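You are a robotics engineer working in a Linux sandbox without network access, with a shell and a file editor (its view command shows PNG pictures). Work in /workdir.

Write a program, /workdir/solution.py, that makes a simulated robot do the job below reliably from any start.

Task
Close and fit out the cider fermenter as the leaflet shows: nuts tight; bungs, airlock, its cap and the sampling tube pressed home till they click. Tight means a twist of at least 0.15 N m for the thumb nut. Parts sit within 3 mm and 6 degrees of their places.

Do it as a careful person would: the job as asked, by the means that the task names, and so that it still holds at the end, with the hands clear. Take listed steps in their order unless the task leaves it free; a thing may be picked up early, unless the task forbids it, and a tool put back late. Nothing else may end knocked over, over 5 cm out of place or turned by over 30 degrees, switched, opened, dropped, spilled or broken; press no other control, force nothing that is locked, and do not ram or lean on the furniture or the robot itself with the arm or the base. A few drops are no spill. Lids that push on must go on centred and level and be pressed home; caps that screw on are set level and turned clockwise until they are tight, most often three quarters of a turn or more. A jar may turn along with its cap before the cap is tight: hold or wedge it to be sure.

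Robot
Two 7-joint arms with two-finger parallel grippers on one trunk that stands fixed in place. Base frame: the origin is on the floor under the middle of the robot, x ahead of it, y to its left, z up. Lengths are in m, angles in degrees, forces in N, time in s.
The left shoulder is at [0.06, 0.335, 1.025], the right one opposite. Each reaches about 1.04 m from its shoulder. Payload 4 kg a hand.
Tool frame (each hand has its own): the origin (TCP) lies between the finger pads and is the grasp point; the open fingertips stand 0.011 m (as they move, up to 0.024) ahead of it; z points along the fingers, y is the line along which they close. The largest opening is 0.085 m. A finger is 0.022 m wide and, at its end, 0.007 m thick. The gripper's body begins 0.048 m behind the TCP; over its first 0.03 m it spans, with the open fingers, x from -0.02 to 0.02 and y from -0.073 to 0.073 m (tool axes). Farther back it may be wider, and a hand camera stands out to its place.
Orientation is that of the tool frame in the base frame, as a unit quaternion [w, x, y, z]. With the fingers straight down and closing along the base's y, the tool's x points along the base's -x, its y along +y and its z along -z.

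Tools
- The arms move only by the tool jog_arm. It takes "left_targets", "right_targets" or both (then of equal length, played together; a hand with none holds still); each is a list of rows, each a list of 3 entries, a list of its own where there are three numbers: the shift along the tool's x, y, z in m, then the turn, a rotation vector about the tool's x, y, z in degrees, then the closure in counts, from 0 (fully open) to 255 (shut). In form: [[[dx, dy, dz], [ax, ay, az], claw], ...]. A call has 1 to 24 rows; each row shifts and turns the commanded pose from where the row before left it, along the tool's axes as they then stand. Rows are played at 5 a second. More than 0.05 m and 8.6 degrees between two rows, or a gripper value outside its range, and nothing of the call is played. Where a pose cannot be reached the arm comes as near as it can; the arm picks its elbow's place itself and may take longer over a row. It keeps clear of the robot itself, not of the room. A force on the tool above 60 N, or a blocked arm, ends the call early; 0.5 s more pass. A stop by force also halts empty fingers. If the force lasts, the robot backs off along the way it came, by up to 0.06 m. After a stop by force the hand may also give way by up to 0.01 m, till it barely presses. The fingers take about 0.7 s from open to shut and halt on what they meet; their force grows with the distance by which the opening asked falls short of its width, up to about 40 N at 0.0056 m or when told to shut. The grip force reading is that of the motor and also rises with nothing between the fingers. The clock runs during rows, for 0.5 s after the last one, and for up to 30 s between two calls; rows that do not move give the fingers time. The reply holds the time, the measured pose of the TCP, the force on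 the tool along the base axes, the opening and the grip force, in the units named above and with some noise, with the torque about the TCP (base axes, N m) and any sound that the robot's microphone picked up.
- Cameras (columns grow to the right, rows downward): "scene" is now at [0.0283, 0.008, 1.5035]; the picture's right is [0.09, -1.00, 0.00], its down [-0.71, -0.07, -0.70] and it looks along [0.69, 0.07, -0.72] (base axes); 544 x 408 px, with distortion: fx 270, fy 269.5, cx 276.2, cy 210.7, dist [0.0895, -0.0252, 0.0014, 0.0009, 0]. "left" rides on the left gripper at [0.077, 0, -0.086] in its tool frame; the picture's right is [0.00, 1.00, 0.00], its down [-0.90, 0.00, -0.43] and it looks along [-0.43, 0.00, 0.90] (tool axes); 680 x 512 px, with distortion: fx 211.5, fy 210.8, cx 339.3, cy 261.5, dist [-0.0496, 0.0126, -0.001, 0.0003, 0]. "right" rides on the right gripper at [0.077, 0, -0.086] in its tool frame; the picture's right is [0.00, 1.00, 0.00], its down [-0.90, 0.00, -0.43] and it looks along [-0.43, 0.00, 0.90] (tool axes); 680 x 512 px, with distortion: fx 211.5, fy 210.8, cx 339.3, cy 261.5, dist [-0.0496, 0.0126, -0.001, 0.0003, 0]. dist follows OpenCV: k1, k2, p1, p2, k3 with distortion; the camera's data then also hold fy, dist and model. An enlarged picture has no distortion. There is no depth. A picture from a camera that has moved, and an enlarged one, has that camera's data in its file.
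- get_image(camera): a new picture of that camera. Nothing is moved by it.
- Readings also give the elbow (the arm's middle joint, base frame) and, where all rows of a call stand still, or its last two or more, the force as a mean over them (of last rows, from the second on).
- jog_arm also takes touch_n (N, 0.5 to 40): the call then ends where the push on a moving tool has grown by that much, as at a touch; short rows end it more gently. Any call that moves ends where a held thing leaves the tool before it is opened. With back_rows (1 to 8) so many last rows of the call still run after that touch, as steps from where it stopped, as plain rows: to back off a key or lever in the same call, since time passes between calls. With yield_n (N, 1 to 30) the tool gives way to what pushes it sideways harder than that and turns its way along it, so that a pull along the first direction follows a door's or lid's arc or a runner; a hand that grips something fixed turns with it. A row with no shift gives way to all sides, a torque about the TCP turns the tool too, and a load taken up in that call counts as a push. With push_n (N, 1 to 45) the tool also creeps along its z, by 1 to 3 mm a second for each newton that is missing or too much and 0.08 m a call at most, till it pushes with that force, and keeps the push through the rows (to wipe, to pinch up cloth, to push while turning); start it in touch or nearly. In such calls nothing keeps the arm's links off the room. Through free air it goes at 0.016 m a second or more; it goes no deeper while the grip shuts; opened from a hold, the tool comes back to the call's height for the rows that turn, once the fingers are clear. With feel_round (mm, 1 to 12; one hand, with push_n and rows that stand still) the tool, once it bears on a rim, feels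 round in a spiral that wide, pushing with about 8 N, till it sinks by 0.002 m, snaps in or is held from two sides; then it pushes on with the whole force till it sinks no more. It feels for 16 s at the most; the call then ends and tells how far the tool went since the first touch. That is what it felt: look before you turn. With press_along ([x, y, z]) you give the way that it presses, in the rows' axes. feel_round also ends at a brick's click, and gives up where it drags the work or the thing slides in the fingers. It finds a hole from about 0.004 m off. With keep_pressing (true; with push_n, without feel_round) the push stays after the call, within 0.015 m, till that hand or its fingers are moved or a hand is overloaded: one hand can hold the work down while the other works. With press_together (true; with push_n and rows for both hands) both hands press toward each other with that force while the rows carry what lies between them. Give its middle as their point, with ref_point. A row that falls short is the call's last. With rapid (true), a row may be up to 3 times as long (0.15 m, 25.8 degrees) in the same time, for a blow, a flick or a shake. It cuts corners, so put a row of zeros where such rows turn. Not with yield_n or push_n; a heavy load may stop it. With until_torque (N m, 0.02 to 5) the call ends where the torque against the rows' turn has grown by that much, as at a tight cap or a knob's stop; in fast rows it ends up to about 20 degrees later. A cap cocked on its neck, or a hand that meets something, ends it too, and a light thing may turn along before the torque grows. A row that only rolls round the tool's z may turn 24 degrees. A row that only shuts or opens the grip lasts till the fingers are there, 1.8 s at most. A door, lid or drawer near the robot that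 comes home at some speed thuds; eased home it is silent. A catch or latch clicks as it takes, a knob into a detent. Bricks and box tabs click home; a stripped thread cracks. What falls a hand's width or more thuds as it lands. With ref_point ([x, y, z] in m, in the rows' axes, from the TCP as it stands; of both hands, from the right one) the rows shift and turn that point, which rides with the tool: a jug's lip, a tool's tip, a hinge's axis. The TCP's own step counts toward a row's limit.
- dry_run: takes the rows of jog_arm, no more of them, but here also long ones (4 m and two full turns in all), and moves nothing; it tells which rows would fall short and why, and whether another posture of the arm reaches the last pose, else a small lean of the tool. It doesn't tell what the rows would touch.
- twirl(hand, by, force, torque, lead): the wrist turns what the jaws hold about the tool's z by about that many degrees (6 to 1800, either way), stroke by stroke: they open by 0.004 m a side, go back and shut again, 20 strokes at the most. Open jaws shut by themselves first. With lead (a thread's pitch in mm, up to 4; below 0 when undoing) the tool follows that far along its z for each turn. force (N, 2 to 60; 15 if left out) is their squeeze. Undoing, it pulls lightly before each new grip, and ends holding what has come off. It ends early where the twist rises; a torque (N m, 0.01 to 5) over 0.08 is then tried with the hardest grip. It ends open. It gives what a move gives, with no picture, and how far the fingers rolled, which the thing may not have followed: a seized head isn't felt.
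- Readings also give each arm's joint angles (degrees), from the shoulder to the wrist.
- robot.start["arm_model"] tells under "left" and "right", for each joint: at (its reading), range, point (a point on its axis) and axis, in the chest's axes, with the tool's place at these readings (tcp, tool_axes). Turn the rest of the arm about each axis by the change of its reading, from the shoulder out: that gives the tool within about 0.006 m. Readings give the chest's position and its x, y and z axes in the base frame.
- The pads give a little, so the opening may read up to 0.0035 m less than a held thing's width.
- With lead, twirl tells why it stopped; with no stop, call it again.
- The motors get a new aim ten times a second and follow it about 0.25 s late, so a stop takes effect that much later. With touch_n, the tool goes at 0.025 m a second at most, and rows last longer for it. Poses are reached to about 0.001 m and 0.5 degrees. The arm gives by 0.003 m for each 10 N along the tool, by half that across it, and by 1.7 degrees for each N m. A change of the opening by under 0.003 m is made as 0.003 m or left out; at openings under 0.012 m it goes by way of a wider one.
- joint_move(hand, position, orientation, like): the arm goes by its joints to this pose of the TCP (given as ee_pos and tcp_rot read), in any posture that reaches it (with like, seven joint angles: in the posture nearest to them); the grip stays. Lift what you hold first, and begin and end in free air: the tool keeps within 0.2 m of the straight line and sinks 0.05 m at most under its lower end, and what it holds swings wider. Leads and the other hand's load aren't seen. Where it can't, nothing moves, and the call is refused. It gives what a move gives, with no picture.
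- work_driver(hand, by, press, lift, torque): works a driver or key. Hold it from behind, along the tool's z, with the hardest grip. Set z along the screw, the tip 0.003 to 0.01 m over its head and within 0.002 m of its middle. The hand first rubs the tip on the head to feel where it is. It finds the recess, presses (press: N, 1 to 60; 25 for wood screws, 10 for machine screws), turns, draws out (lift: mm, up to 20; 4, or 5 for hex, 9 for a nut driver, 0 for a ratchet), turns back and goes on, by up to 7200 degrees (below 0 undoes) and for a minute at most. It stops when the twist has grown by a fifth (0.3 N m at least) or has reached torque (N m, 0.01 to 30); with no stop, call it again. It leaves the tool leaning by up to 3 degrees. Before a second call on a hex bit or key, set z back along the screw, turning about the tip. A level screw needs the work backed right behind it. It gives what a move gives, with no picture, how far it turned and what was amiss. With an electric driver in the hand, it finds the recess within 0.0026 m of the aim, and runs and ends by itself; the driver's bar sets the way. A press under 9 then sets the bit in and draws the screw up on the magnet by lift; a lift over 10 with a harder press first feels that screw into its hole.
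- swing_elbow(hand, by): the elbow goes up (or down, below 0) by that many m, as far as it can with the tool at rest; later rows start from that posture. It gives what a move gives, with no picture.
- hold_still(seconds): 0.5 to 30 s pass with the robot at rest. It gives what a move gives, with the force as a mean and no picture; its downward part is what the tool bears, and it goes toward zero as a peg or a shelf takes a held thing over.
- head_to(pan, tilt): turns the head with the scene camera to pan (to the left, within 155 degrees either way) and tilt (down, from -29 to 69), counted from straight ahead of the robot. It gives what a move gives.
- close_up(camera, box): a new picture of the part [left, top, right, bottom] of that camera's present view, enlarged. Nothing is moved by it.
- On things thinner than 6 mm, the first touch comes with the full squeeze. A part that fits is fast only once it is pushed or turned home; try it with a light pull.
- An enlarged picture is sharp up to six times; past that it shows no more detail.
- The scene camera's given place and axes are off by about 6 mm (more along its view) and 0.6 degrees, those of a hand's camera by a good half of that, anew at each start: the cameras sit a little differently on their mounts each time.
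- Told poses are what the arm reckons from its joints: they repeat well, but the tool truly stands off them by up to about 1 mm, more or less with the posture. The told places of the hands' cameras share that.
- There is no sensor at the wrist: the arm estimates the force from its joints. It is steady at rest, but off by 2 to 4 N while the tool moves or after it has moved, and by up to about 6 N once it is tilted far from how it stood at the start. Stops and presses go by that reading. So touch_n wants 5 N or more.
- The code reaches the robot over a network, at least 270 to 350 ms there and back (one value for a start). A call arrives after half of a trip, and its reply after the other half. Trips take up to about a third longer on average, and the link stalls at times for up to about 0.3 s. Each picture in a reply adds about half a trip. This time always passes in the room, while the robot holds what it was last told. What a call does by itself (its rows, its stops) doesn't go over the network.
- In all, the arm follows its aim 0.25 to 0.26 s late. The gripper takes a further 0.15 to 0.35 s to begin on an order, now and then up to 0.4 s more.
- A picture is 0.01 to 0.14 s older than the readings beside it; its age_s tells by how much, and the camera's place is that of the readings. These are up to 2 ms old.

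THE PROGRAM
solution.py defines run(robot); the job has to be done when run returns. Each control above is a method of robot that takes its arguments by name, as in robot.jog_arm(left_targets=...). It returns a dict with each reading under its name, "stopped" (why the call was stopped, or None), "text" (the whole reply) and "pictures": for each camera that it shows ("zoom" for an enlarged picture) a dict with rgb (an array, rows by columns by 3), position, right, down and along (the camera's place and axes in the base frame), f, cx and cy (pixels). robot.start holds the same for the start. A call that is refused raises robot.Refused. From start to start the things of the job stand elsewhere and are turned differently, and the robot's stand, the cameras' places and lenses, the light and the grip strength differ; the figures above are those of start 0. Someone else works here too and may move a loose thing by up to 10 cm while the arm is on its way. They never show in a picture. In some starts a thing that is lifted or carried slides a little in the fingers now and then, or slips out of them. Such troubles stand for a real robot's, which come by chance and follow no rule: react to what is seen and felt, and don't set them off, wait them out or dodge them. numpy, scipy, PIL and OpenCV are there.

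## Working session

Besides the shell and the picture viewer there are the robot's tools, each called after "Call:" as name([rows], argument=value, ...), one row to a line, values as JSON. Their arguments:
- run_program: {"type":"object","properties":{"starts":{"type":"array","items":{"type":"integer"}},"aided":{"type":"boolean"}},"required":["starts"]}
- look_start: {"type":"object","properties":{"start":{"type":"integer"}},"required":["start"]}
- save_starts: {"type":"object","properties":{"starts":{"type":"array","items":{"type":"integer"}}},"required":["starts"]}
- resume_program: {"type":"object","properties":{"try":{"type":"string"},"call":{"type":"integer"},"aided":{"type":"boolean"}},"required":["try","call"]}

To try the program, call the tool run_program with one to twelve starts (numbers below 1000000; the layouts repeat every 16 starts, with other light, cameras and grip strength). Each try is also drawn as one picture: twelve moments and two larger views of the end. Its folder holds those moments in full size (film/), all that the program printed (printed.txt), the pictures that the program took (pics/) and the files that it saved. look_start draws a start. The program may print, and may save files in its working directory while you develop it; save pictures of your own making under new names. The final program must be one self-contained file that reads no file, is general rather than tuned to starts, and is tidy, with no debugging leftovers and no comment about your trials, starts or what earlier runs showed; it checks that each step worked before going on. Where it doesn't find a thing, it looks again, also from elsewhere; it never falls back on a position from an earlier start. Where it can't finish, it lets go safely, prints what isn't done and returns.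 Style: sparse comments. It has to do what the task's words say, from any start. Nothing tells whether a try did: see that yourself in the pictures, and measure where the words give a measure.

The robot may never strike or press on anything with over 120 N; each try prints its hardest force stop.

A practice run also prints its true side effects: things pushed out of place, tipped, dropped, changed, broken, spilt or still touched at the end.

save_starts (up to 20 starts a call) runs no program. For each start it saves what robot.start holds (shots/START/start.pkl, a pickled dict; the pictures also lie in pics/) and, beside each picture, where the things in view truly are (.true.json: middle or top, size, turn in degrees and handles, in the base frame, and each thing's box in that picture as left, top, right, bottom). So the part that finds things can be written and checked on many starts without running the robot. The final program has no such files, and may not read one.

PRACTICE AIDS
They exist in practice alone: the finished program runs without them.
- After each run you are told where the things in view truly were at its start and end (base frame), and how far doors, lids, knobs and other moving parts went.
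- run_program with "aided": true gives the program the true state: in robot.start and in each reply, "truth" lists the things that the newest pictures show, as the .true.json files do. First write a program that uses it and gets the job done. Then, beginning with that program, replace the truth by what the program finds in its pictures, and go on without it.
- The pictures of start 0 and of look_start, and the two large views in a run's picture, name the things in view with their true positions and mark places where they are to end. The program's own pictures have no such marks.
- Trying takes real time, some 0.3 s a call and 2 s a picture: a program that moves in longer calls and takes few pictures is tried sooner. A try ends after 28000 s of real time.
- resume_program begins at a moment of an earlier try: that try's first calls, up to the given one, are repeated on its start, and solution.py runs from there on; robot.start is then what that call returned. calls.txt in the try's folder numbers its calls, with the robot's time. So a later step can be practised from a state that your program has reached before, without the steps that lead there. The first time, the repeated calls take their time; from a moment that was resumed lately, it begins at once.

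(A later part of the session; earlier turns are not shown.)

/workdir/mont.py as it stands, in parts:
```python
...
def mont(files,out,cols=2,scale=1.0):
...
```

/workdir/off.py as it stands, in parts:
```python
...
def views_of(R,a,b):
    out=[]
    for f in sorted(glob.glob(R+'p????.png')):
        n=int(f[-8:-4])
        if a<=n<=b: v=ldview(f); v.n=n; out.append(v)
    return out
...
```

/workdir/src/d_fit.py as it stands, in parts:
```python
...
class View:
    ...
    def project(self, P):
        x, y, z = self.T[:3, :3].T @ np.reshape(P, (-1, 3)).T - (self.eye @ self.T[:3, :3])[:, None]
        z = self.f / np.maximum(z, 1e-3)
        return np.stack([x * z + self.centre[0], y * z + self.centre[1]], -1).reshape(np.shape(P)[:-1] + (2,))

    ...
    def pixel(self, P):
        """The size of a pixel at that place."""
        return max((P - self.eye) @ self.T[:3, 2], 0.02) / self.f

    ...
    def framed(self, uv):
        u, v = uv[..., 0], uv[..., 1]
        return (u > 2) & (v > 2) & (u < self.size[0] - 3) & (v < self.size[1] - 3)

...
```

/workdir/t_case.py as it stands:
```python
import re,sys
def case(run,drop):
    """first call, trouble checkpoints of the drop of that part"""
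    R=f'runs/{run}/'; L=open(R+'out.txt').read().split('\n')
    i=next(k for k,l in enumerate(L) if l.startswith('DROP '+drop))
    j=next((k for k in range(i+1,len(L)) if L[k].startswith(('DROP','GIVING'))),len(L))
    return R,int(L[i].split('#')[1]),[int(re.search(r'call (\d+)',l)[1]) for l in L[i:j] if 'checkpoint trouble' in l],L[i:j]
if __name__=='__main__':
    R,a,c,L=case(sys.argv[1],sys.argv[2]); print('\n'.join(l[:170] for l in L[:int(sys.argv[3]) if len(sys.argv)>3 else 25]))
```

View /tmp/m.png

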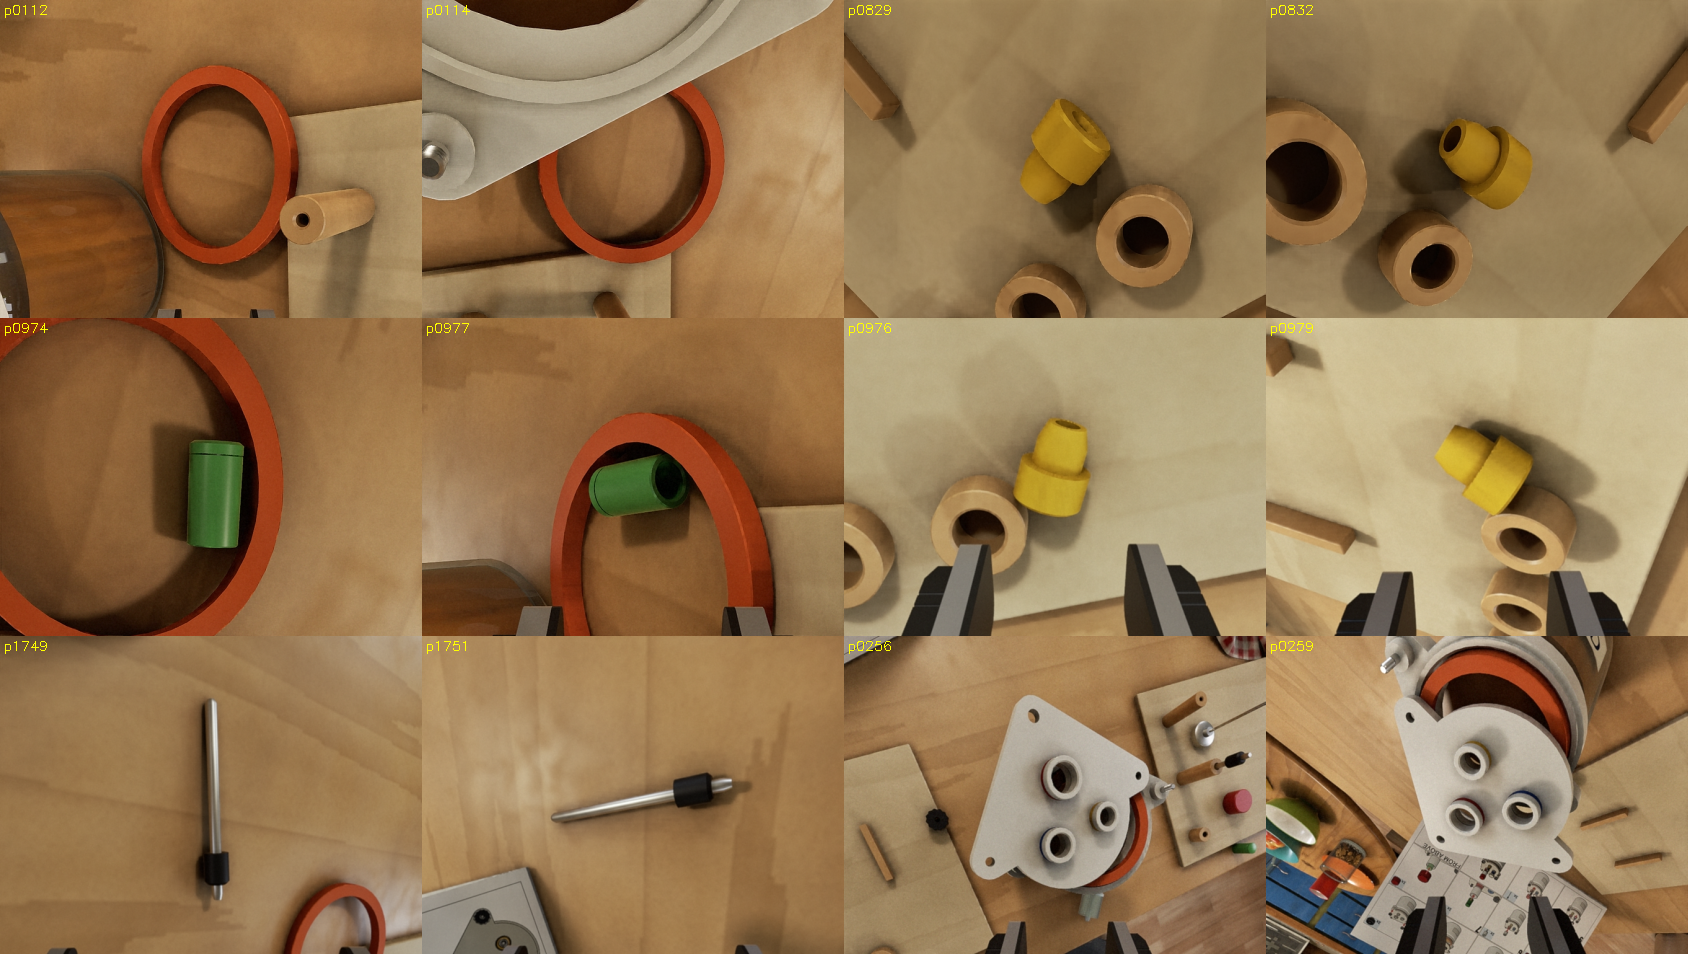

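```bash
cd /workdir && cat src/e_find.py src/d_fit.py
```

```text
# ---------------------------------------------------------------- finding shapes in pictures

def agreement(view, shape, poses, blur, screened=False):
    """How well edges and colours of the picture bear out each of some like poses, and how much of the shape shows."""
    first = poses[0]
    points, tangents, patches, colours = shape.sketch(apply(inv(first), view.eye))
    P, pixel = apply(first, points), view.pixel(apply(first, shape.middle))
    step = view.project(P + 0.001 * tangents @ first[:3, :3].T) - view.project(P)
    weights, shades = norm(step) / norm(step).sum(), np.full(len(patches), 1 / max(len(patches), 1))
    if screened:
        weights, shades = weights * view.shows(P), shades * view.shows(apply(first, patches))
    uv = view.project(apply(poses, points))
    edges = (np.sum(view.grain(blur / pixel, uv) * doubled(unit(step)), -1) * view.framed(uv)) @ -weights
    uv, colour = view.project(apply(poses, patches)), np.zeros(len(poses))
    for name in set(colours):
        k = colours == name
        colour += (view.like(name, uv[:, k]) * view.framed(uv[:, k])) @ shades[k]
    return edges, colour, shades.sum()


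def colour_factor(share):
    return np.minimum(share + 0.45, 1) * np.minimum(share / 0.25, 1)


def mouth_sign(views, shape, T):
    """Above zero if the ends of a cup are dark and light as its pose demands."""
    vote = 0.0
    for view in views:
        facing = unit(view.eye - apply(T, shape.middle)) @ T[:3, 2]
        end = apply(T, 0.003 * heading(np.arange(0, 360, 60.0)) + UP * shape.height * (facing > 0))
        wall = apply(T, shape.sketch(apply(inv(T), view.eye))[2])
        if view.shows(end).all() and len(wall):
            inside, around = (sample(view.hues()[..., 2], view.project(P)[None]) for P in (end, wall))
            vote += facing * np.clip(np.median(inside) - np.percentile(around, 80) + 0.45, -0.3, 0.3)
    return vote


def attitudes(shape, fallen=False):
    """Ways in which a shape may stand or lie."""
    if not shape.round:
        turns = rot(UP, np.arange(0, 360, 6.0))
        return np.vstack([turns, turns @ rot([1, 0, 0], 180.0)]) if fallen else turns
    step = 15 if shape.height > 0.05 else 30
    rings = [(8, 60)] if shape.hollow else [(25, 45), (55, 30), (85, step), (110, 30)]
    axes = [UP, *([] if shape.hollow else [-UP]), *[-sight(np.arange(0, 360.0, s), np.full(360 // s, t)) for t, s in rings]]
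    return np.array([align(UP, axis) for axis in np.vstack(axes)])


def sight(towards, slant):
    """The direction that looks down, slanted towards an azimuth."""
    slant = np.radians(slant)[..., None]
    return heading(np.asarray(towards, float)) * np.sin(slant) - UP * np.cos(slant)


def spots(views, shape, supports, count):
    """Places where a patch of the shape's colour and size shows in all views that look there."""
    main = shape.main
    cell = max(0.003, main.radius / 10)
    r = np.hypot(*np.mgrid[-20:21, -20:21]) * cell / main.radius
    inner, outer = (np.abs(r - 0.9) < 0.1, np.abs(r - 0.5) < 0.2) if shape.hollow else (r < 0.6, np.abs(r - 1.5) < 0.35)
    kernel = (inner / inner.sum() - 0.8 * outer / outer.sum()).astype(np.float32)
    images = []
    for view in views:
        free = ~view.covered([(s, T) for s, T in view.screens if s.solid])
        if shape.round:
            paper = view.patches(ndimage.binary_opening(free & (view.like("white") > 0.5), iterations=2), supports[0][0], 0.005)
            free &= ~ndimage.binary_dilation(paper, iterations=5)
        images.append((255 * np.dstack([view.like(main.colour) * free, free])).astype(np.uint8))
    rests = -((shape.skin(0.004) - main.middle) @ attitudes(shape)[:, 2].T).min(0)
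    found = []
    for level, there in supports:
        for z in level + np.unique(np.round(rests / 0.008)) * 0.008:
            votes = sum(view.laid_flat(image, z, cell) for view, image in zip(views, images))
            merit = cv2.filter2D(votes[..., 0] / (votes[..., 1] + 1.5), -1, kernel)
            peaks = np.argwhere((merit == cv2.dilate(merit, np.ones((7, 7)))) & (merit > 0.06))
            places = np.column_stack([MAP_CORNER + peaks * cell, np.full(len(peaks), z)])
            found += [(merit[i, j], p) for (i, j), p, ok in zip(peaks, places, there(places)) if ok]
    kept = []
    for _, place in sorted(found, key=lambda f: -f[0]):
        if len(kept) < count and all(norm((place - p)[:2]) > 0.9 * main.radius for p in kept):
            kept.append(place)
    return kept


def likelihood(views, shape, poses, blur):
    edges, colour, _ = np.mean([np.broadcast_arrays(*agreement(view, shape, poses, blur)) for view in views], 0)
    return (edges + 0.2) * (colour_factor(colour) + 0.3 * colour)


def guesses(views, shape, spot, supports, fallen=False):
    """Likely poses of a shape near a spot, with their merits. Supports are levels and tests of where they lie."""
    main = shape.main
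    steps = np.linspace(-1, 1, 9 if shape.round else 13) * main.radius * (0.6 if main.radius < 0.03 else 0.3)
    grid = np.stack(np.meshgrid(steps, steps, [0.0]), -1).reshape(-1, 3) + spot * (1, 1, 0)

    def placed(turns):
        for R in turns:
            rest = -((shape.skin(0.004) - main.middle) @ R[2]).min()
            places = [grid + UP * (level + rest) for level, there in supports
                      if there(grid).any() and abs(level + rest - spot[2]) < 0.05]
            if places:
                poses = pose(R, np.vstack(places) - R @ main.middle)
                merit = likelihood(views, shape, poses, 0.8 * (steps[1] - steps[0]))
                yield merit.max(), poses[merit.argmax()]

    found = list(placed(attitudes(shape, fallen)))
    if fallen and not shape.round:
        leans = [rot(axis, lean) for lean in (10.0, 20.0, 32.0, 45.0) for axis in heading(np.arange(0, 360, 22.5))]
        found += placed([R @ T[:3, :3] for T in distinct(shape, found, 4) for R in leans])
    return found


def distinct(shape, found, count):
    """The best guesses that differ in their attitudes."""
    kept, axes = [], [2] if shape.round else [0, 2]
    for merit, T in sorted(found, key=lambda f: -f[0]):
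        if merit > 0.08 and len(kept) < count and all(angle(K.T[axes, :3], T.T[axes, :3]).max() > 40 for K in kept):
            kept.append(T)
    return kept


def home_in(shape, T, views, reach=0.006, tilts=True):
    """Random steps, smaller and smaller, towards the pose that suits all views best."""
    dice = np.random.default_rng(1)
    for size in reach * np.array([1, 0.6, 0.35, 0.2]):
        steps = dice.normal(size=(150, 3))
        steps[0] = 0
        spins = np.outer(steps @ T[:3, 2], T[:3, 2])
        axes = (steps - spins) * tilts + spins * (not shape.round)
        for turning in {False, axes.any()}:
            if turning:
                turns = Rotation.from_rotvec(axes * min(size / shape.main.radius * 0.8, 0.3)).as_matrix()
                poses = turned(T, turns, apply(T, shape.main.middle))
            else:
                poses = shifted(np.tile(T, (len(steps), 1, 1)), steps * size * (1, 1, 1 if shape.round or tilts else 0.4))
            scores = [agreement(view, shape, poses, max(size / 2, 0.001), True) for view in views]
            T = poses[np.argmax(sum(edges + 0.7 * colour for edges, colour, _ in scores))]
    return T


def along_lines(view, shape, floor):
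    """Poses in which a long, thin shape would lie along one of the view's straight lines, with their merits."""
    edges = cv2.Canny(view.rgb, 60, 120) * ~view.covered([(s, T) for s, T in view.screens if s.solid])
    level = floor(view.eye)
    length = 0.4 * shape.height / view.pixel(view.on_level(view.size / 2, level))
    lines, found = cv2.HoughLinesP(edges, 1, np.radians(1), int(length / 2), None, length, 4), []
    for line in () if lines is None else lines.reshape(-1, 2, 2):
        for uv in (line, line[::-1]):
            foot, top = view.on_level(uv, floor(view.on_level(uv, level))[:, None] + [[0.003], [0.013]])
            if 0.35 < norm(top - foot) / shape.height < 1.1:
                poses = pose(align(UP, top - foot), foot + np.arange(-0.04, 0.006, 0.003)[:, None] * unit(top - foot))
                merit = agreement(view, shape, poses, 0.0015)[0]
                found.append((merit.max(), poses[merit.argmax()]))
    return found


# ---------------------------------------------------------------- fitting shapes to pictures

# Ranges of log(red / green), log(green / blue) and log brightness, all against white.
COLOURS = {
    "red": (0.7, 9, -0.4, 0.42, -3, 1),
    "orange": (0.5, 1.4, 0.3, 1.3, -2.2, 1),
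    "yellow": (0, 0.55, 0.62, 9, -2, 1),
    "green": (-9, -0.18, 0.05, 2, -2.8, 1),
    "blue": (-9, 0, -9, -0.3, -3, 1),
    "black": (-0.3, 0.3, -0.35, 0.25, -9, -1.0),
    "brass": (0.1, 0.9, 0.3, 9, -3, 1),
    "pale": (-0.3, 0.07, -0.2, 0.09, -1.3, 1),
    "white": (-0.08, 0.07, -0.1, 0.09, -0.8, 1),
    "board": (0.01, 0.15, 0.1, 0.3, -1.2, 0.5),
    "wood": (0.1, 0.45, 0.17, 0.7, -1.6, 0.5),
}
MAP_CORNER, MAP_SIZE = np.array([0.42, -0.75]), np.array([0.75, 1.5])


def sample(image, uv):
    uv = uv.astype(np.float32)
    flat = uv.reshape(len(uv), -1, 2)
    out = cv2.remap(image, flat[..., 0], flat[..., 1], cv2.INTER_LINEAR, borderMode=cv2.BORDER_REPLICATE)
    return out.reshape(uv.shape[:-1] + image.shape[2:])


class View:
    """An enlarged picture and the pose of its camera."""

    def __init__(self, camera, picture, mount, hands=(), white=None):
        self.camera, self.rgb, self.white = camera, picture["rgb"], white
        self.hands = self.screens = list(hands)
        axes = np.column_stack([picture[k] for k in ("right", "down", "along")])
        self.T = pose(Rotation.from_matrix(axes).as_matrix(), picture["position"]) @ mount
        self.f, self.centre = picture["f"], np.array([picture["cx"], picture["cy"]])
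        self.size = np.array(self.rgb.shape[1::-1])
        self.tone = cv2.GaussianBlur(np.log(self.rgb.astype(np.float32) + 20), (0, 0), 0.7)
        self.grains, self.masks = {}, {}

    @property
    def eye(self):
        return self.T[:3, 3]

    def project(self, P):
        x, y, z = self.T[:3, :3].T @ np.reshape(P, (-1, 3)).T - (self.eye @ self.T[:3, :3])[:, None]
        z = self.f / np.maximum(z, 1e-3)
        return np.stack([x * z + self.centre[0], y * z + self.centre[1]], -1).reshape(np.shape(P)[:-1] + (2,))

    def ray(self, uv):
        xy = (uv - self.centre) / self.f
        return unit(np.concatenate([xy, np.ones_like(xy[..., :1])], -1) @ self.T[:3, :3].T)

    def on_level(self, uv, z):
        d = self.ray(uv)
        return self.eye + d * (z - self.eye[2]) / np.minimum(d[..., 2:], -1e-3)

    def pixel(self, P):
        """The size of a pixel at that place."""
        return max((P - self.eye) @ self.T[:3, 2], 0.02) / self.f

    def hues(self):
        red, green, blue = np.moveaxis(np.log(cv2.GaussianBlur(self.rgb, (0, 0), 1.0).astype(np.float32) + 6), -1, 0)
        return np.stack([red - green, green - blue, np.maximum(np.maximum(red, green), blue)], -1)

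    def like(self, colour, uv=None):
        """How well the picture, or some points of it, match a colour: from 0 to 1."""
        if colour not in self.masks:
            hues, (low, high) = self.hues(), (np.reshape(COLOURS[colour], (3, 2)).T + self.white).astype(np.float32)
            a, b, c = np.moveaxis(np.minimum(hues - low, high - hues), -1, 0)
            self.masks[colour] = (255 * np.clip(0.5 + np.minimum(np.minimum(a, b), c) / 0.04, 0, 1)).astype(np.uint8)
        return (self.masks[colour] if uv is None else sample(self.masks[colour], uv)) / np.float32(255)

    def covered(self, screens):
        """The pixels that these things take up."""
        mask = np.zeros(self.rgb.shape[:2], np.uint8)
        for shape, T in screens:
            for corners in apply(T, shape.corners) if isinstance(shape, Gripper) else shape.lumps(T):
                if ((corners - self.eye) @ self.T[:3, 2]).max() > 0.01:
                    cv2.fillConvexPoly(mask, cv2.convexHull(np.clip(self.project(corners), -9e3, 9e3).astype(np.int32)), 1)
        return mask > 0

    def patches(self, mask, level, area):
        """The convex hulls of the parts of a mask that are larger than that area, in square metres."""
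        hulls = np.zeros(mask.shape, np.uint8)
        for contour in cv2.findContours(mask.astype(np.uint8), cv2.RETR_EXTERNAL, cv2.CHAIN_APPROX_SIMPLE)[0]:
            flat = self.on_level(contour[:, 0], level)[:, :2].astype(np.float32)
            if cv2.contourArea(contour) > 200 and cv2.contourArea(flat) > area:
                cv2.fillConvexPoly(hulls, cv2.convexHull(contour), 1)
        return hulls > 0

    def grain(self, blur, uv):
        """How strongly edges run which way at these points, as vectors of the doubled angle."""
        blur = 1.4 ** round(np.log(max(blur, 1.0)) / np.log(1.4))
        if blur not in self.grains:
            tone = cv2.GaussianBlur(self.tone, (0, 0), min(blur / 2, 1.5))
            gx, gy = (cv2.Sobel(tone, cv2.CV_32F, *d, scale=1 / 8) for d in ((1, 0), (0, 1)))
            xx, xy, yy = ((a * b).sum(-1) for a, b in ((gx, gx), (gx, gy), (gy, gy)))
            field = np.dstack([xx - yy, 2 * xy]) / (xx + yy + 0.02 ** 2)[..., None]
            self.grains[blur] = (cv2.GaussianBlur(field, (0, 0), blur) * 30000).astype(np.int16)
        return sample(self.grains[blur], uv) * np.float32(max(blur / 2, 1.0) / 30000)

    def framed(self, uv):
        u, v = uv[..., 0], uv[..., 1]
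        return (u > 2) & (v > 2) & (u < self.size[0] - 3) & (v < self.size[1] - 3)

    def laid_flat(self, image, z, cell):
        """An image of bytes as a map, from 0 to 1, of the table top at that level; rows run along x."""
        K = np.array([[self.f, 0, self.centre[0]], [0, self.f, self.centre[1]], [0, 0, 1]])
        H = K @ self.T[:3, :3].T @ np.column_stack([[0, cell, 0], [cell, 0, 0], [*MAP_CORNER, z] - self.eye])
        size = tuple((MAP_SIZE / cell).astype(int)[::-1])
        return cv2.warpPerspective(image, H, size, flags=cv2.WARP_INVERSE_MAP) / np.float32(255)

    def shows(self, P):
        seen = self.framed(self.project(P))
        for shape, T in self.screens:
            back = inv(T)
            seen[seen] = ~shape.hides(apply(back, P[seen]), apply(back, self.eye))
        return seen


def outline(view, shape, T, count=150):
    """Edge points that the view should show, where they fall in it, and the normals there."""
    spacing = max(shape.radius * 6 / count, 2.5 * view.pixel(apply(T, shape.middle)))
    points, tangents = shape.edges(apply(inv(T), view.eye), spacing)
    P, D = apply(T, points), tangents @ T[:3, :3].T
    seen = view.shows(P)
    P, D = P[seen], D[seen]
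    uv = view.project(P)
    step = view.project(P + D * spacing) - uv
    length = norm(step) * view.pixel(apply(T, shape.middle))
    return P, uv, unit(step) @ [[0, 1], [-1, 0]], length


def nearest_edges(view, uv, normals, reach):
    """Offset along each normal to the likeliest edge, and how clear that edge is."""
    steps = np.arange(-int(reach) - 3, int(reach) + 4.0)
    across = normals @ [[0, 1], [-1, 0]]
    line = uv[:, None] + steps[:, None] * normals[:, None]
    a, b, c = [sample(view.tone, line + s * across[:, None]) for s in (-1.5, 0, 1.5)]
    tone = (a + b + c) / 3
    slope = norm(tone[:, 2:] - tone[:, :-2]) / 2
    skew = norm(c - a)[:, 1:-1] / 3
    mid = slope[:, 1:-1]
    clear = np.maximum(mid - 1.5 * skew[:, 1:-1], 0)
    clear = clear ** 2 / (clear ** 2 + 0.025 ** 2)
    peak = (mid >= slope[:, :-2]) & (mid > slope[:, 2:])
    merit = peak * clear * mid ** 0.3 * np.exp(-0.5 * (steps[2:-2] / (0.6 * reach)) ** 2)
    k, rows = merit.argmax(1), np.arange(len(uv))
    before, at, after = slope[rows, k], slope[rows, k + 1], slope[rows, k + 2]
    fine = np.clip(0.5 * (after - before) / np.maximum(2 * at - before - after, 1e-6), -0.5, 0.5)
    return steps[2:-2][k] + fine, clear[rows, k] * peak[rows, k]


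def doubled(normals):
    return np.stack([normals[..., 0] ** 2 - normals[..., 1] ** 2, 2 * normals[..., 0] * normals[..., 1]], -1)


def best_shift(view, shape, T, reach, depth=0.0):
    """The shift, up to the reach across the view and the depth along it, that lays the shape best on the edges."""
    _, uv, normals, length = outline(view, shape, T)
    if len(uv) < 5:
        return np.zeros(3)
    middle = apply(T, shape.middle)
    pixel, centre, away = view.pixel(middle), view.project(middle), middle - view.eye
    steps = np.linspace(-1, 1, 25) * reach / pixel
    grid = np.stack(np.meshgrid(steps, steps), -1).reshape(-1, 2)
    blur, found = 0.7 * (steps[1] - steps[0]), []
    for farther in np.linspace(-1, 1, 7) * depth / norm(away) if depth else [0.0]:
        match = np.sum(view.grain(blur, centre + (uv - centre) / (1 + farther) + grid[:, None]) * doubled(normals), -1) @ length
        match *= 1 - 0.1 * (norm(grid) / steps[-1]) ** 2
        found.append((match.max(), farther * away + view.T[:3, :2] @ grid[match.argmax()] * pixel))
    return max(found, key=lambda f: f[0])[1]


def twist(T, change, about):
    return shifted(turned(T, Rotation.from_rotvec(change[3:]).as_matrix(), about), change[:3])


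def doubt(shift, tilt, turn=None, axes=np.eye(3)):
    """Weights that tie a pose to its first guess; shifts in m and angles in degrees, along the axes."""
    angles = np.radians(np.ones(3) * (tilt if turn is None else [tilt, tilt, turn]))
    W = np.zeros((6, 6))
    W[:3, :3] = axes @ np.diag(1 / (np.ones(3) * shift) ** 2) @ axes.T
    W[3:, 3:] = axes @ np.diag(1 / angles ** 2) @ axes.T
    return W


class Fit:
    """Moves a shape till its edges lie on those of the pictures.

    Each view may shift a little; with mounts, the cameras' seats are corrected too."""

    SLACK = {"left": 0.0005, "right": 0.0005, "scene": 0.002}

    def __init__(self, shape, T, views, ties, reaches=(3, 2, 1.2, 0.7, 0.5, 0.5), slack=1.0, mounts=None,
                 search=0.0, count=150):
        self.shape, self.views, self.T = shape, views, T
        cameras = sorted({v.camera for v in views}) if mounts else []
        size = 6 + 3 * len(views) + 6 * len(cameras)
        shifts = [slice(6 + 3 * k, 9 + 3 * k) for k in range(len(views))]
        seats = {c: slice(size - 6 * k - 6, size - 6 * k) for k, c in enumerate(cameras)}
        prior, x = np.zeros((size, size)), np.zeros(size)
        prior[:6, :6] = ties
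        for view, k in zip(views, shifts):
            prior[k, k] = np.eye(3) / (slack * self.SLACK[view.camera]) ** 2
        for camera, k in seats.items():
            prior[k, k] = doubt(0.006, 0.6) if camera == "scene" else doubt(0.003, 0.35)
        told = [v.T for v in views]
        if search:
            for view, k in zip(views, shifts):
                for reach in (search, search / 3):
                    x[k] -= best_shift(view, shape, shifted(T, -x[k]), reach, reach)
                view.T = shifted(view.T, x[k])
        for reach in reaches:
            H, g = prior.copy(), -prior @ x
            for view, k in zip(views, shifts):
                P, J, off, weight = self.measure(view, reach / 1000, count)
                rows = np.zeros((len(P), size))
                rows[:, :6] = np.hstack([J, np.cross(P - apply(self.T, shape.middle), J)])
                rows[:, k] = -J
                if mounts:
                    R = view.T[:3, :3]
                    rows[:, seats[view.camera]] = -np.hstack([J @ R, np.cross(P - view.eye, J) @ R])
                H += rows.T @ (rows * weight[:, None])
                g += rows.T @ (off * weight)
            step = np.linalg.solve(H, g)
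            x += step
            self.T = twist(self.T, step[:6], apply(self.T, shape.middle))
            for view, first, k in zip(views, told, shifts):
                seat = twist(np.eye(4), x[seats[view.camera]], np.zeros(3)) if mounts else np.eye(4)
                view.T = shifted(first @ seat, x[k])
        self.spread = np.linalg.inv(H)[:6, :6]
        self.judge(count)
        self.poses = [v.T for v in views]
        for view, first in zip(views, told):
            view.T = first
        for camera, k in seats.items():
            mounts[camera] = mounts[camera] @ twist(np.eye(4), x[k], np.zeros(3))

    def measure(self, view, reach, count):
        P, uv, normals, length = outline(view, self.shape, self.T, count)
        if len(P) < 5:
            return np.zeros((0, 3)), np.zeros((0, 3)), np.zeros(0), np.zeros(0)
        pixel = view.pixel(apply(self.T, self.shape.middle))
        reach = max(reach / pixel, 2.0)
        off, clear = nearest_edges(view, uv, normals, reach)
        depth = (P - view.eye) @ view.T[:3, 2]
        J = np.column_stack([normals, -np.sum(normals * (uv - view.centre), 1) / view.f])
        J = J @ view.T[:3, :3].T * (view.f / depth)[:, None]
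        noise = max(1.2, 0.0003 / pixel, 0.25 * reach)
        weight = clear * length / length.max() / (1 + (off / (0.4 * reach)) ** 2) / noise ** 2
        return P, J, off, weight

    def judge(self, count):
        """Notes the share of the edges that were found in each view."""
        self.shares, self.lengths, self.marks = [], [], []
        for view in self.views:
            P, uv, normals, length = outline(view, self.shape, self.T, count)
            found = np.zeros(len(P))
            if len(P):
                close = max(0.0003 / view.pixel(apply(self.T, self.shape.middle)), 0.9)
                off, clear = nearest_edges(view, uv, normals, 2 * close)
                found = clear * np.exp(-0.5 * (off / close) ** 2)
            self.lengths.append(length.sum())
            self.marks.append((P, found, length))
            self.shares.append(found @ length / max(length.sum(), 1e-9))
        self.share = np.dot(self.shares, self.lengths) / max(sum(self.lengths), 1e-9)
        self.least = min(share for share, length in zip(self.shares, self.lengths) if length >= 0.15 * max(self.lengths))

    def share_from(self, pivot):
        """The share of the edges found, where those far from the pivot count more."""
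        P, found, length = map(np.concatenate, zip(*self.marks))
        weights = length * (norm(P - pivot) + 0.01) ** 2
        return found @ weights / max(weights.sum(), 1e-12)

    def keep(self):
        """Leaves the views where they agree with the shape."""
        for view, T in zip(self.views, self.poses):
            view.T = T
        return self
```

```bash
cd /workdir && cat src/b_shapes.py; cat dev.py | head -30
```

```text
# ---------------------------------------------------------------- shapes (given in mm, kept in m)

class Piece:
    """A solid made from a plane figure."""

    CELL = 0.0002

    def draw(self, figure):
        self.low = figure.min(0) - 3 * self.CELL
        size = ((figure.max(0) - self.low) / self.CELL).astype(int) + 5
        mask = np.zeros(size[::-1], np.uint8)
        cv2.fillPoly(mask, [np.round((figure - self.low) / self.CELL * 16).astype(np.int32)], 1, shift=4)
        self.mask = ndimage.binary_erosion(mask, iterations=2)

    def within(self, a, b):
        i = np.clip(((b - self.low[1]) / self.CELL + 0.5).astype(int), 0, self.mask.shape[0] - 1)
        j = np.clip(((a - self.low[0]) / self.CELL + 0.5).astype(int), 0, self.mask.shape[1] - 1)
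        return self.mask[i, j]

    def crossed(self, points, rays, ends):
        """Which of these stretches of rays pass through the piece."""
        mid = np.sum((self.middle - points) * rays, -1)
        half = np.sqrt(np.maximum(self.radius ** 2 - norm(self.middle - points) ** 2 + mid ** 2, 0))
        slope = np.where(np.abs(rays[:, 2]) < 1e-6, 1e-6, rays[:, 2])
        levels = np.sort((self.heights - points[:, 2:]) / slope[:, None], 1)
        t0 = np.maximum(np.maximum(mid - half, levels[:, 0]), 0.0)
        t1 = np.minimum(np.minimum(mid + half, levels[:, 1]), ends)
        hit = t1 > t0
        if hit.any():
            t = t0[hit, None] + (t1 - t0)[hit, None] * np.linspace(0.02, 0.98, 26)
            hit[hit] = self.holds(points[hit, None] + t[..., None] * rays[hit, None]).any(1)
        return hit


def along_outline(corners, spacing):
    """Points and directions along a polyline."""
    steps = np.diff(corners, axis=0)
    marks = np.concatenate([[0], np.cumsum(norm(steps))])
    count = max(int(marks[-1] / spacing + 0.5123), 1)
    s = (np.arange(count) + 0.5) / count * marks[-1]
    k = np.searchsorted(marks, s) - 1
    return corners[k] + unit(steps[k]) * (s - marks[k])[:, None], unit(steps[k])


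class Round(Piece):
    """A solid of revolution: (radius, height) corners, from its underside outward and up."""

    def __init__(self, profile, colour=None, at=(0, 0), lines=(), quiet=(), plain=False):
        p = self.profile = np.array(profile, float) / 1000
        self.colour, self.at = colour, np.array([*at, 0]) / 1000
        self.heights = np.array([p[:, 1].min(), p[:, 1].max()])
        self.middle = self.at + UP * self.heights.mean()
        self.radius = np.hypot(p[:, 0].max(), np.ptp(self.heights) / 2)
        self.draw(np.where(p == [0, np.inf], [-0.001, 0], p))
        steps = np.roll(p, -1, 0) - p
        bent = (angle(steps, np.roll(steps, 1, 0)) > 25) & (not plain)
        self.circles = [c for k, c in enumerate(p) if bent[k] and c[0] > 0 and k not in quiet]
        self.circles += [np.array(c) / 1000 for c in lines]
        self.walls = [(a, d) for a, d in zip(p, steps) if d[1] > 0.0012 and a[0] > 0 and not plain]

    def holds(self, P):
        return self.within(np.hypot(P[..., 0] - self.at[0], P[..., 1] - self.at[1]), P[..., 2])

    def edges(self, eye, spacing):
        eye = eye - self.at
        facing, points, tangents = azimuth(eye), [np.zeros((0, 3))], [np.zeros((0, 3))]
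        for r, z in self.circles:
            count = max(int(2 * np.pi * r / spacing), 6)
            out = heading(facing + (np.arange(count) + 0.5) * 360 / count)
            points.append(r * out + z * UP)
            tangents.append(np.cross(UP, out))
        for a, d in self.walls:
            c = (a[0] - (a[1] - eye[2]) * d[0] / d[1]) / max(np.hypot(*eye[:2]), 1e-6)
            if abs(c) < 0.95:
                rz = along_outline(np.array([a, a + d]), spacing)[0]
                for out in heading(facing + np.degrees(np.arccos(c)) * np.array([1, -1])):
                    points.append(rz[:, :1] * out + rz[:, 1:] * UP)
                    tangents.append(np.tile(unit(d[0] * out + d[1] * UP), (len(rz), 1)))
        return np.vstack(points) + self.at, np.vstack(tangents)

    def skin(self, spacing):
        points = []
        for a, b in zip(self.profile, np.roll(self.profile, -1, 0)):
            if max(a[0], b[0]) > 0:
                for r, z in np.linspace(a, b, int(norm(b - a) / spacing) + 1, endpoint=False):
                    count = int(2 * np.pi * r / spacing) + 3
                    points.append(r * heading(np.arange(count) * 360 / count) + z * UP)
        return np.vstack(points) + self.at


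class Slab(Piece):
    """An outline between two heights, with a bore in its middle."""

    CELL = 0.0003

    def __init__(self, outline, bottom, top, colour=None, bore=0, plain=False):
        self.outline, self.colour, self.bore, self.plain = np.array(outline, float) / 1000, colour, bore / 1000, plain
        self.heights = np.array([bottom, top]) / 1000
        self.middle = np.array([*(self.outline.min(0) + self.outline.max(0)) / 2, self.heights.mean()])
        self.radius = np.hypot(norm(self.outline - self.middle[:2]).max(), np.ptp(self.heights) / 2)
        self.draw(self.outline)

    def holds(self, P):
        level = np.abs(P[..., 2] - self.middle[2]) < np.ptp(self.heights) / 2 - 0.0003
        return level & self.within(P[..., 0], P[..., 1]) & (norm(P[..., :2]) >= self.bore)

    def border(self, spacing):
        xy, d = along_outline(np.vstack([self.outline, self.outline[:1]]), spacing)
        points = [np.column_stack([xy, np.full(len(xy), z)]) for z in self.heights]
        return np.vstack(points), np.tile(np.column_stack([d, np.zeros(len(d))]), (2, 1))

    def edges(self, eye, spacing):
        return np.zeros((2, 0, 3)) if self.plain else self.border(spacing)

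    def skin(self, spacing):
        low, high = self.outline.min(0), self.outline.max(0)
        x, y = np.meshgrid(np.arange(low[0], high[0], spacing), np.arange(low[1], high[1], spacing))
        inside = self.within(x, y) & (np.hypot(x, y) >= self.bore)
        face = np.column_stack([x[inside], y[inside], np.full(inside.sum(), self.heights[1])])
        return np.vstack([face, self.border(spacing)[0]])


class Plate(Slab):
    """A slab that may show either face."""

    def skin(self, spacing):
        points = super().skin(spacing)
        return np.unique(np.vstack([points, points * (1, 1, 0) + UP * self.heights[0]]), axis=0)


class Shape:
    def __init__(self, *pieces):
        self.pieces, self.skins, self.sketches = pieces, {}, {}
        points = self.skin(0.004)
        self.middle = (points.min(0) + points.max(0)) / 2
        self.radius = norm(points - self.middle).max()
        self.height = points[:, 2].max()
        self.round = all(isinstance(p, Round) and not p.at.any() for p in pieces)
        self.hollow = self.round and self.radius > 3 * self.height
        self.main = max((p for p in pieces if p.colour), key=lambda p: p.mask.shape[1] * p.CELL, default=None)
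        self.solid = not self.hollow and any(p.colour not in ("wood", None) for p in pieces)

    def skin(self, grain):
        if grain not in self.skins:
            self.skins[grain] = np.vstack([p.skin(grain) for p in self.pieces])
        return self.skins[grain]

    def hides(self, points, eye):
        rays, hidden = unit(eye - points), np.zeros(len(points), bool)
        near = norm(np.cross(self.middle - points, rays)) < self.radius
        if near.any():
            for piece in self.pieces:
                hidden[near] |= piece.crossed(points[near], rays[near], norm(eye - points[near]))
        return hidden

    def edges(self, eye, spacing):
        """Points on the edges that show from the eye, and the edges' directions there."""
        points, tangents = map(np.vstack, zip(*[p.edges(eye, spacing) for p in self.pieces]))
        seen = ~self.hides(points, eye)
        return points[seen], tangents[seen]

    def patches(self, eye, count):
        """Points well inside the coloured faces that show from the eye, and their colours."""
        points, colours = [], []
        for piece in (p for p in self.pieces if p.colour):
            P = np.random.default_rng(0).permutation(piece.skin(self.radius / 14))[:10 * count]
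            P = P[~self.hides(P, eye)]
            rays = unit(eye - P)
            across = unit(np.cross(rays, [0.1, 0.2, 1]))
            for aside in (across, -across, np.cross(rays, across), np.cross(across, rays)):
                inside = piece.crossed(P + 0.0012 * aside - 0.02 * rays, rays, np.full(len(P), 0.03))
                P = np.where(inside[:, None], P, np.nan)
            points.append(P[np.isfinite(P[:, 0])][:count if piece is self.main else count // 2])
            colours += [piece.colour] * len(points[-1])
        return np.vstack(points), np.array(colours)

    def lumps(self, T):
        return [apply(T, p.skin(p.radius / 4)) for p in self.pieces]

    def sketch(self, eye):
        """A few edge points and coloured points, as seen from about that side."""
        R = spin(2, np.arctan2(eye[1], eye[0]) * self.round)
        side = tuple(np.round(unit((eye - self.middle) @ R) * (10 if self.round else 5)))
        if side not in self.sketches:
            eye = self.middle + unit(side) * max(0.35, 3 * self.radius)
            points, tangents = self.edges(eye, self.radius / 20)
            step = len(points) // 90 + 1
            self.sketches[side] = (points[::step], tangents[::step], *self.patches(eye, 24))
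        *vectors, colours = self.sketches[side]
        return (*[v @ R.T for v in vectors], colours)


class Group(Shape):
    """Shapes that stand fast together."""

    def __init__(self, members):
        self.members = members
        super().__init__()

    def skin(self, grain):
        return np.vstack([apply(T, shape.skin(grain)) for shape, T in self.members])

    def hides(self, points, eye):
        return np.any([shape.hides(apply(inv(T), points), apply(inv(T), eye)) for shape, T in self.members], 0)

    def edges(self, eye, spacing):
        found = [(shape.edges(apply(inv(T), eye), spacing), T) for shape, T in self.members]
        points = np.vstack([apply(T, p) for (p, _), T in found])
        seen = ~self.hides(points, eye)
        return points[seen], np.vstack([d @ T[:3, :3].T for (_, d), T in found])[seen]


def arc(centre, radius, first, last, count=9):
    return (np.array(centre) + radius * heading(np.linspace(first, last, count))[:, :2]).tolist()


def rod(radius, bottom, top, **more):
    return Round([(0, bottom), (radius, bottom), (radius, top), (0, top)], **more)


def eared_disc(radius, ear, stud, pin):
    """The outline of the lid, and of the flange under it."""
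    slant, neck = np.degrees(np.arctan2(stud, pin)), np.degrees(np.arcsin(ear / radius))
    return (arc((0, 0), radius, 180 + neck, 360 - neck, 40) + arc((stud, 0), ear, -90, slant)
            + arc((0, pin), ear, slant, 180 - slant) + arc((-stud, 0), ear, 180 - slant, 270))
import json,glob,pickle,sys,time
import numpy as np,cv2
from mont import mont
def loadpic(f):
    f=f[:-4] if f.endswith('.png') else f
    d={k:(np.array(v) if isinstance(v,list) and k!='hands' else v) for k,v in json.load(open(f+'.json')).items()}
    d['rgb']=cv2.imread(f+'.png')[:,:,::-1].copy()
    return d
def backp(d,uv,z):
    uv=np.atleast_2d(uv).astype(float)
    r=(uv[:,:1]-d['cx'])/d['f']*d['right']+(uv[:,1:]-d['cy'])/d['f']*d['down']+d['along']
    return d['position']+r*((z-d['position'][2])/r[:,2:])
def draw(view,items,scale=1.0,count=400):
    im=cv2.resize(view.rgb[:,:,::-1],None,fx=scale,fy=scale,interpolation=cv2.INTER_CUBIC)
    for it in items:
        shape,T=it[:2]
        P,uv,n,l=outline(view,shape,T,count)
        for u,v in (uv+0.5)*scale-0.5: cv2.circle(im,(int(u*16),int(v*16)),10,it[2] if len(it)>2 else (255,0,255),-1,cv2.LINE_AA,4)
    return im
def shapefit(build,par,sets,free,iters=4,reach=(1.0,0.7,0.5,0.4)):
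    """sets: list of [T,views]; refines free entries of par"""
    for it in range(iters):
        sh=build(par); H=np.eye(len(free))/1.0**2; g=np.zeros(len(free))
        vs=[build({**par,k:par[k]+0.02}) for k in free]
        for S in sets:
            T,views=S[:2]
            f=Fit(sh,T,views,S[2] if len(S)>2 else doubt(0.01,5),reaches=(reach[it],)*2,count=300,slack=2).keep(); S[0]=T=f.T
            Hs=np.zeros((len(free)+6+3*len(views),)*2); gs=np.zeros(len(Hs)); n=len(free)
            Hs[n:n+6,n:n+6]=S[2] if len(S)>2 else doubt(0.01,5)
            for k,(v,Tv) in enumerate(zip(views,f.poses)):
```

```bash
cd /workdir && for c in "034_start131:seal ring" "034_start133:seal ring" "034_start135:seal ring" "034_start128:second nut" "034_start129:first nut" "034_start133:second nut" "034_start128:airlock cap"; do echo "#### $c"; python3 t_case.py "${c%%:*}" "${c##*:}" 16 | grep -v "^      at"; done; cat t_flip2.py
```

```text
#### 034_start131:seal ring
DROP seal ring from [ 0.78  -0.113  0.933] # 66
   truth seal ring [0.714, -0.104, 0.754] 75.0 9
Trouble: the seal ring slipped out of the fingers.
== checkpoint trouble: call 70 t=174.5 cpu=57
Trouble: the seal ring was not found.
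== checkpoint trouble: call 205 t=455.0 cpu=99
Trouble: the seal ring was not found.
== checkpoint trouble: call 268 t=588.2 cpu=118
Trouble: the seal ring was not found.
== checkpoint trouble: call 331 t=714.8 cpu=136
Trouble: the seal ring was not found.
#### 034_start133:seal ring
DROP seal ring from [ 0.766 -0.051  0.927] # 71
   truth seal ring [0.772, -0.059, 0.771] -166.0 17
Trouble: the seal ring slipped out of the fingers.
== checkpoint trouble: call 75 t=190.5 cpu=71
Trouble: the seal ring was not found.
== checkpoint trouble: call 210 t=461.5 cpu=111
Trouble: the seal ring was not found.
== checkpoint trouble: call 273 t=595.6 cpu=130
Trouble: the seal ring was not found.
== checkpoint trouble: call 336 t=728.8 cpu=147
Trouble: the seal ring was not found.
#### 034_start135:seal ring
DROP seal ring from [ 0.83  -0.17   0.937] # 66
   truth seal ring [0.792, -0.153, 0.787] -92.0 47
Trouble: the seal ring slipped out of the fingers.
== checkpoint trouble: call 70 t=185.4 cpu=72
Trouble: the seal ring was not found.
== checkpoint trouble: call 205 t=455.0 cpu=121
Trouble: the seal ring was not found.
== checkpoint trouble: call 268 t=584.1 cpu=140
Trouble: the seal ring was not found.
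== checkpoint trouble: call 331 t=714.1 cpu=158
Trouble: the seal ring was not found.
#### 034_start128:second nut
DROP second nut from [0.716 0.028 0.96 ] # 308
   truth thumb nut [0.716, 0.02, 0.912] -53.0 0
   truth thumb nut [0.732, 0.142, 0.912] -103.0 0
Trouble: the second nut slipped out of the fingers.
== checkpoint trouble: call 312 t=851.9 cpu=110
   find second nut [0.6587 0.3881 0.7517] # 353
   find second nut [ 0.4795 -0.0426  0.7505] # 361
Trouble: the second nut could not be made out.
== checkpoint trouble: call 370 t=988.1 cpu=146
   find second nut [0.6665 0.382  0.7563] # 445
   find second nut [0.6628 0.3909 0.7514] # 490
   find second nut [ 0.5419 -0.0354  0.7632] # 499
Trouble: the second nut could not be made out.
#### 034_start129:first nut
DROP first nut from [0.669 0.115 0.961] # 189
   truth thumb nut [0.515, 0.223, 0.749] -151.0 0
   truth thumb nut [0.648, 0.086, 0.918] -146.0 135
Trouble: the first nut slipped out of the fingers.
== checkpoint trouble: call 193 t=424.1 cpu=94
   inspect first nut [197] [0.2] [0.02 1.  ] [ 8.6  2.5 27.2]
   inspect first nut [200, 203] [0.46 0.22] [0.16 2.  ] [29.7 23.2 15.7]
   find first nut [ 0.941  -0.6556  0.7605] # 277
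   is_home first nut False err [ 293.  -741.6 -157.5] tilt 85/135 # 277
   find first nut [ 0.5002 -0.2285  0.745 ] # 317
   find first nut [ 0.9267 -0.6072  0.7481] # 330
Trouble: the first nut could not be made out.
== checkpoint trouble: call 335 t=766.6 cpu=166
Trouble: the first nut was not found.
#### 034_start133:second nut
DROP second nut from [0.669 0.06  0.971] # 579
   truth thumb nut [0.66, 0.194, 0.912] -112.0 0
   truth thumb nut [0.668, 0.055, 0.912] 13.0 0
Trouble: the second nut slipped out of the fingers.
== checkpoint trouble: call 583 t=1467.8 cpu=202
   find second nut [ 0.8225 -0.0612  0.7568] # 598
Trouble: the second nut was not found.
== checkpoint trouble: call 676 t=1681.0 cpu=256
   find second nut [ 0.4999 -0.1929  0.7463] # 707
   find second nut [0.6683 0.0547 0.9115] # 779
   locate second nut [0.668 0.055 0.911] m0.52 err [ 0.1  0.2 -0.8] tilt 2/0 # 784
   choose second nut c0.6 left tilt 0 w27  # 784
   seize left ('second nut', 0.0248) # 791
second nut left 0.0248 lean 1 1948.2
#### 034_start128:airlock cap
DROP airlock cap from [ 0.798 -0.135  0.964] # 1015
   truth airlock cap [0.796, -0.131, 0.816] -140.0 45
Trouble: the airlock cap slipped out of the fingers.
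== checkpoint trouble: call 1019 t=2400.0 cpu=376
Trouble: the airlock cap was not found.
== checkpoint trouble: call 1153 t=2734.1 cpu=479
Trouble: the airlock cap was not found.
== checkpoint trouble: call 1217 t=2886.7 cpu=516
Trouble: the airlock cap was not found.
== checkpoint trouble: call 1284 t=3041.6 cpu=549
Trouble: the airlock cap was not found.
from off import *
R='runs/033_start220/'
g=load_ck('bak/flip220.pkl')
V=views_of(R,137,251)[8:24]
for v in V: v.white=g.whites[v.camera]
name='lid'; sh=g.shapes[name]; g.screen(V); print(g.lifted)
print(np.round(spots(V,sh,g.supports(name),3),3))
verbose(); f=g.search(name,V)
spot=np.array([0.92,0.165,0.764]); near=g.showing(V,sh,pose(p=spot-sh.main.middle),3); print([v.n for v in near])
F=guesses(near,sh,spot,g.supports(name),True)
for m,T in sorted(F,key=lambda f:-f[0])[:6]: print(round(m,3),apply(T,sh.middle).round(3),azimuth(T[:3,0]).round(),T[2,2])
f=g.try_guesses(name,F,V)
T=f.T if f else max(F,key=lambda f:f[0])[1]
cv2.imwrite('/tmp/a.png',np.hstack([draw(v,[(sh,T)]) for v in near]))
```

```bash
cd /workdir && cat > t_crops.py <<'EOF'
from off import *
CASES=[('034_start131',70,110,[0.714,-0.104,0.754],.11),('034_start133',75,115,[0.772,-0.059,0.771],.11),('034_start135',70,110,[0.792,-0.153,0.787],.11),
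('034_start128',312,353,[0.716,0.02,0.912],.06),('034_start129',193,240,[0.648,0.086,0.918],.06),('034_start128',1019,1060,[0.796,-0.131,0.816],.07)]
ims=[]
for run,a,b,p,r in CASES:
    V=views_of(f'runs/{run}/',a,b); p=np.array(p); V=[v for v in V if v.framed(v.project(p))][:6]
    for k in range(6):
        if k>=len(V): ims.append(np.zeros((240,240,3),np.uint8)); continue
        v=V[k]; c=v.project(p); s=r/v.pixel(p)
        M=np.array([[s/120,0,c[0]-s],[0,s/120,c[1]-s]]); im=cv2.warpAffine(v.rgb[:,:,::-1],M,(240,240),flags=cv2.WARP_INVERSE_MAP|cv2.INTER_CUBIC)
        cv2.putText(im,f'{run[-3:]} {v.n}',(3,14),0,0.5,(0,255,255),1); ims.append(im)
mont(ims,'/tmp/m.png',6)
EOF
./py t_crops.py
```

```text
(no output)
```

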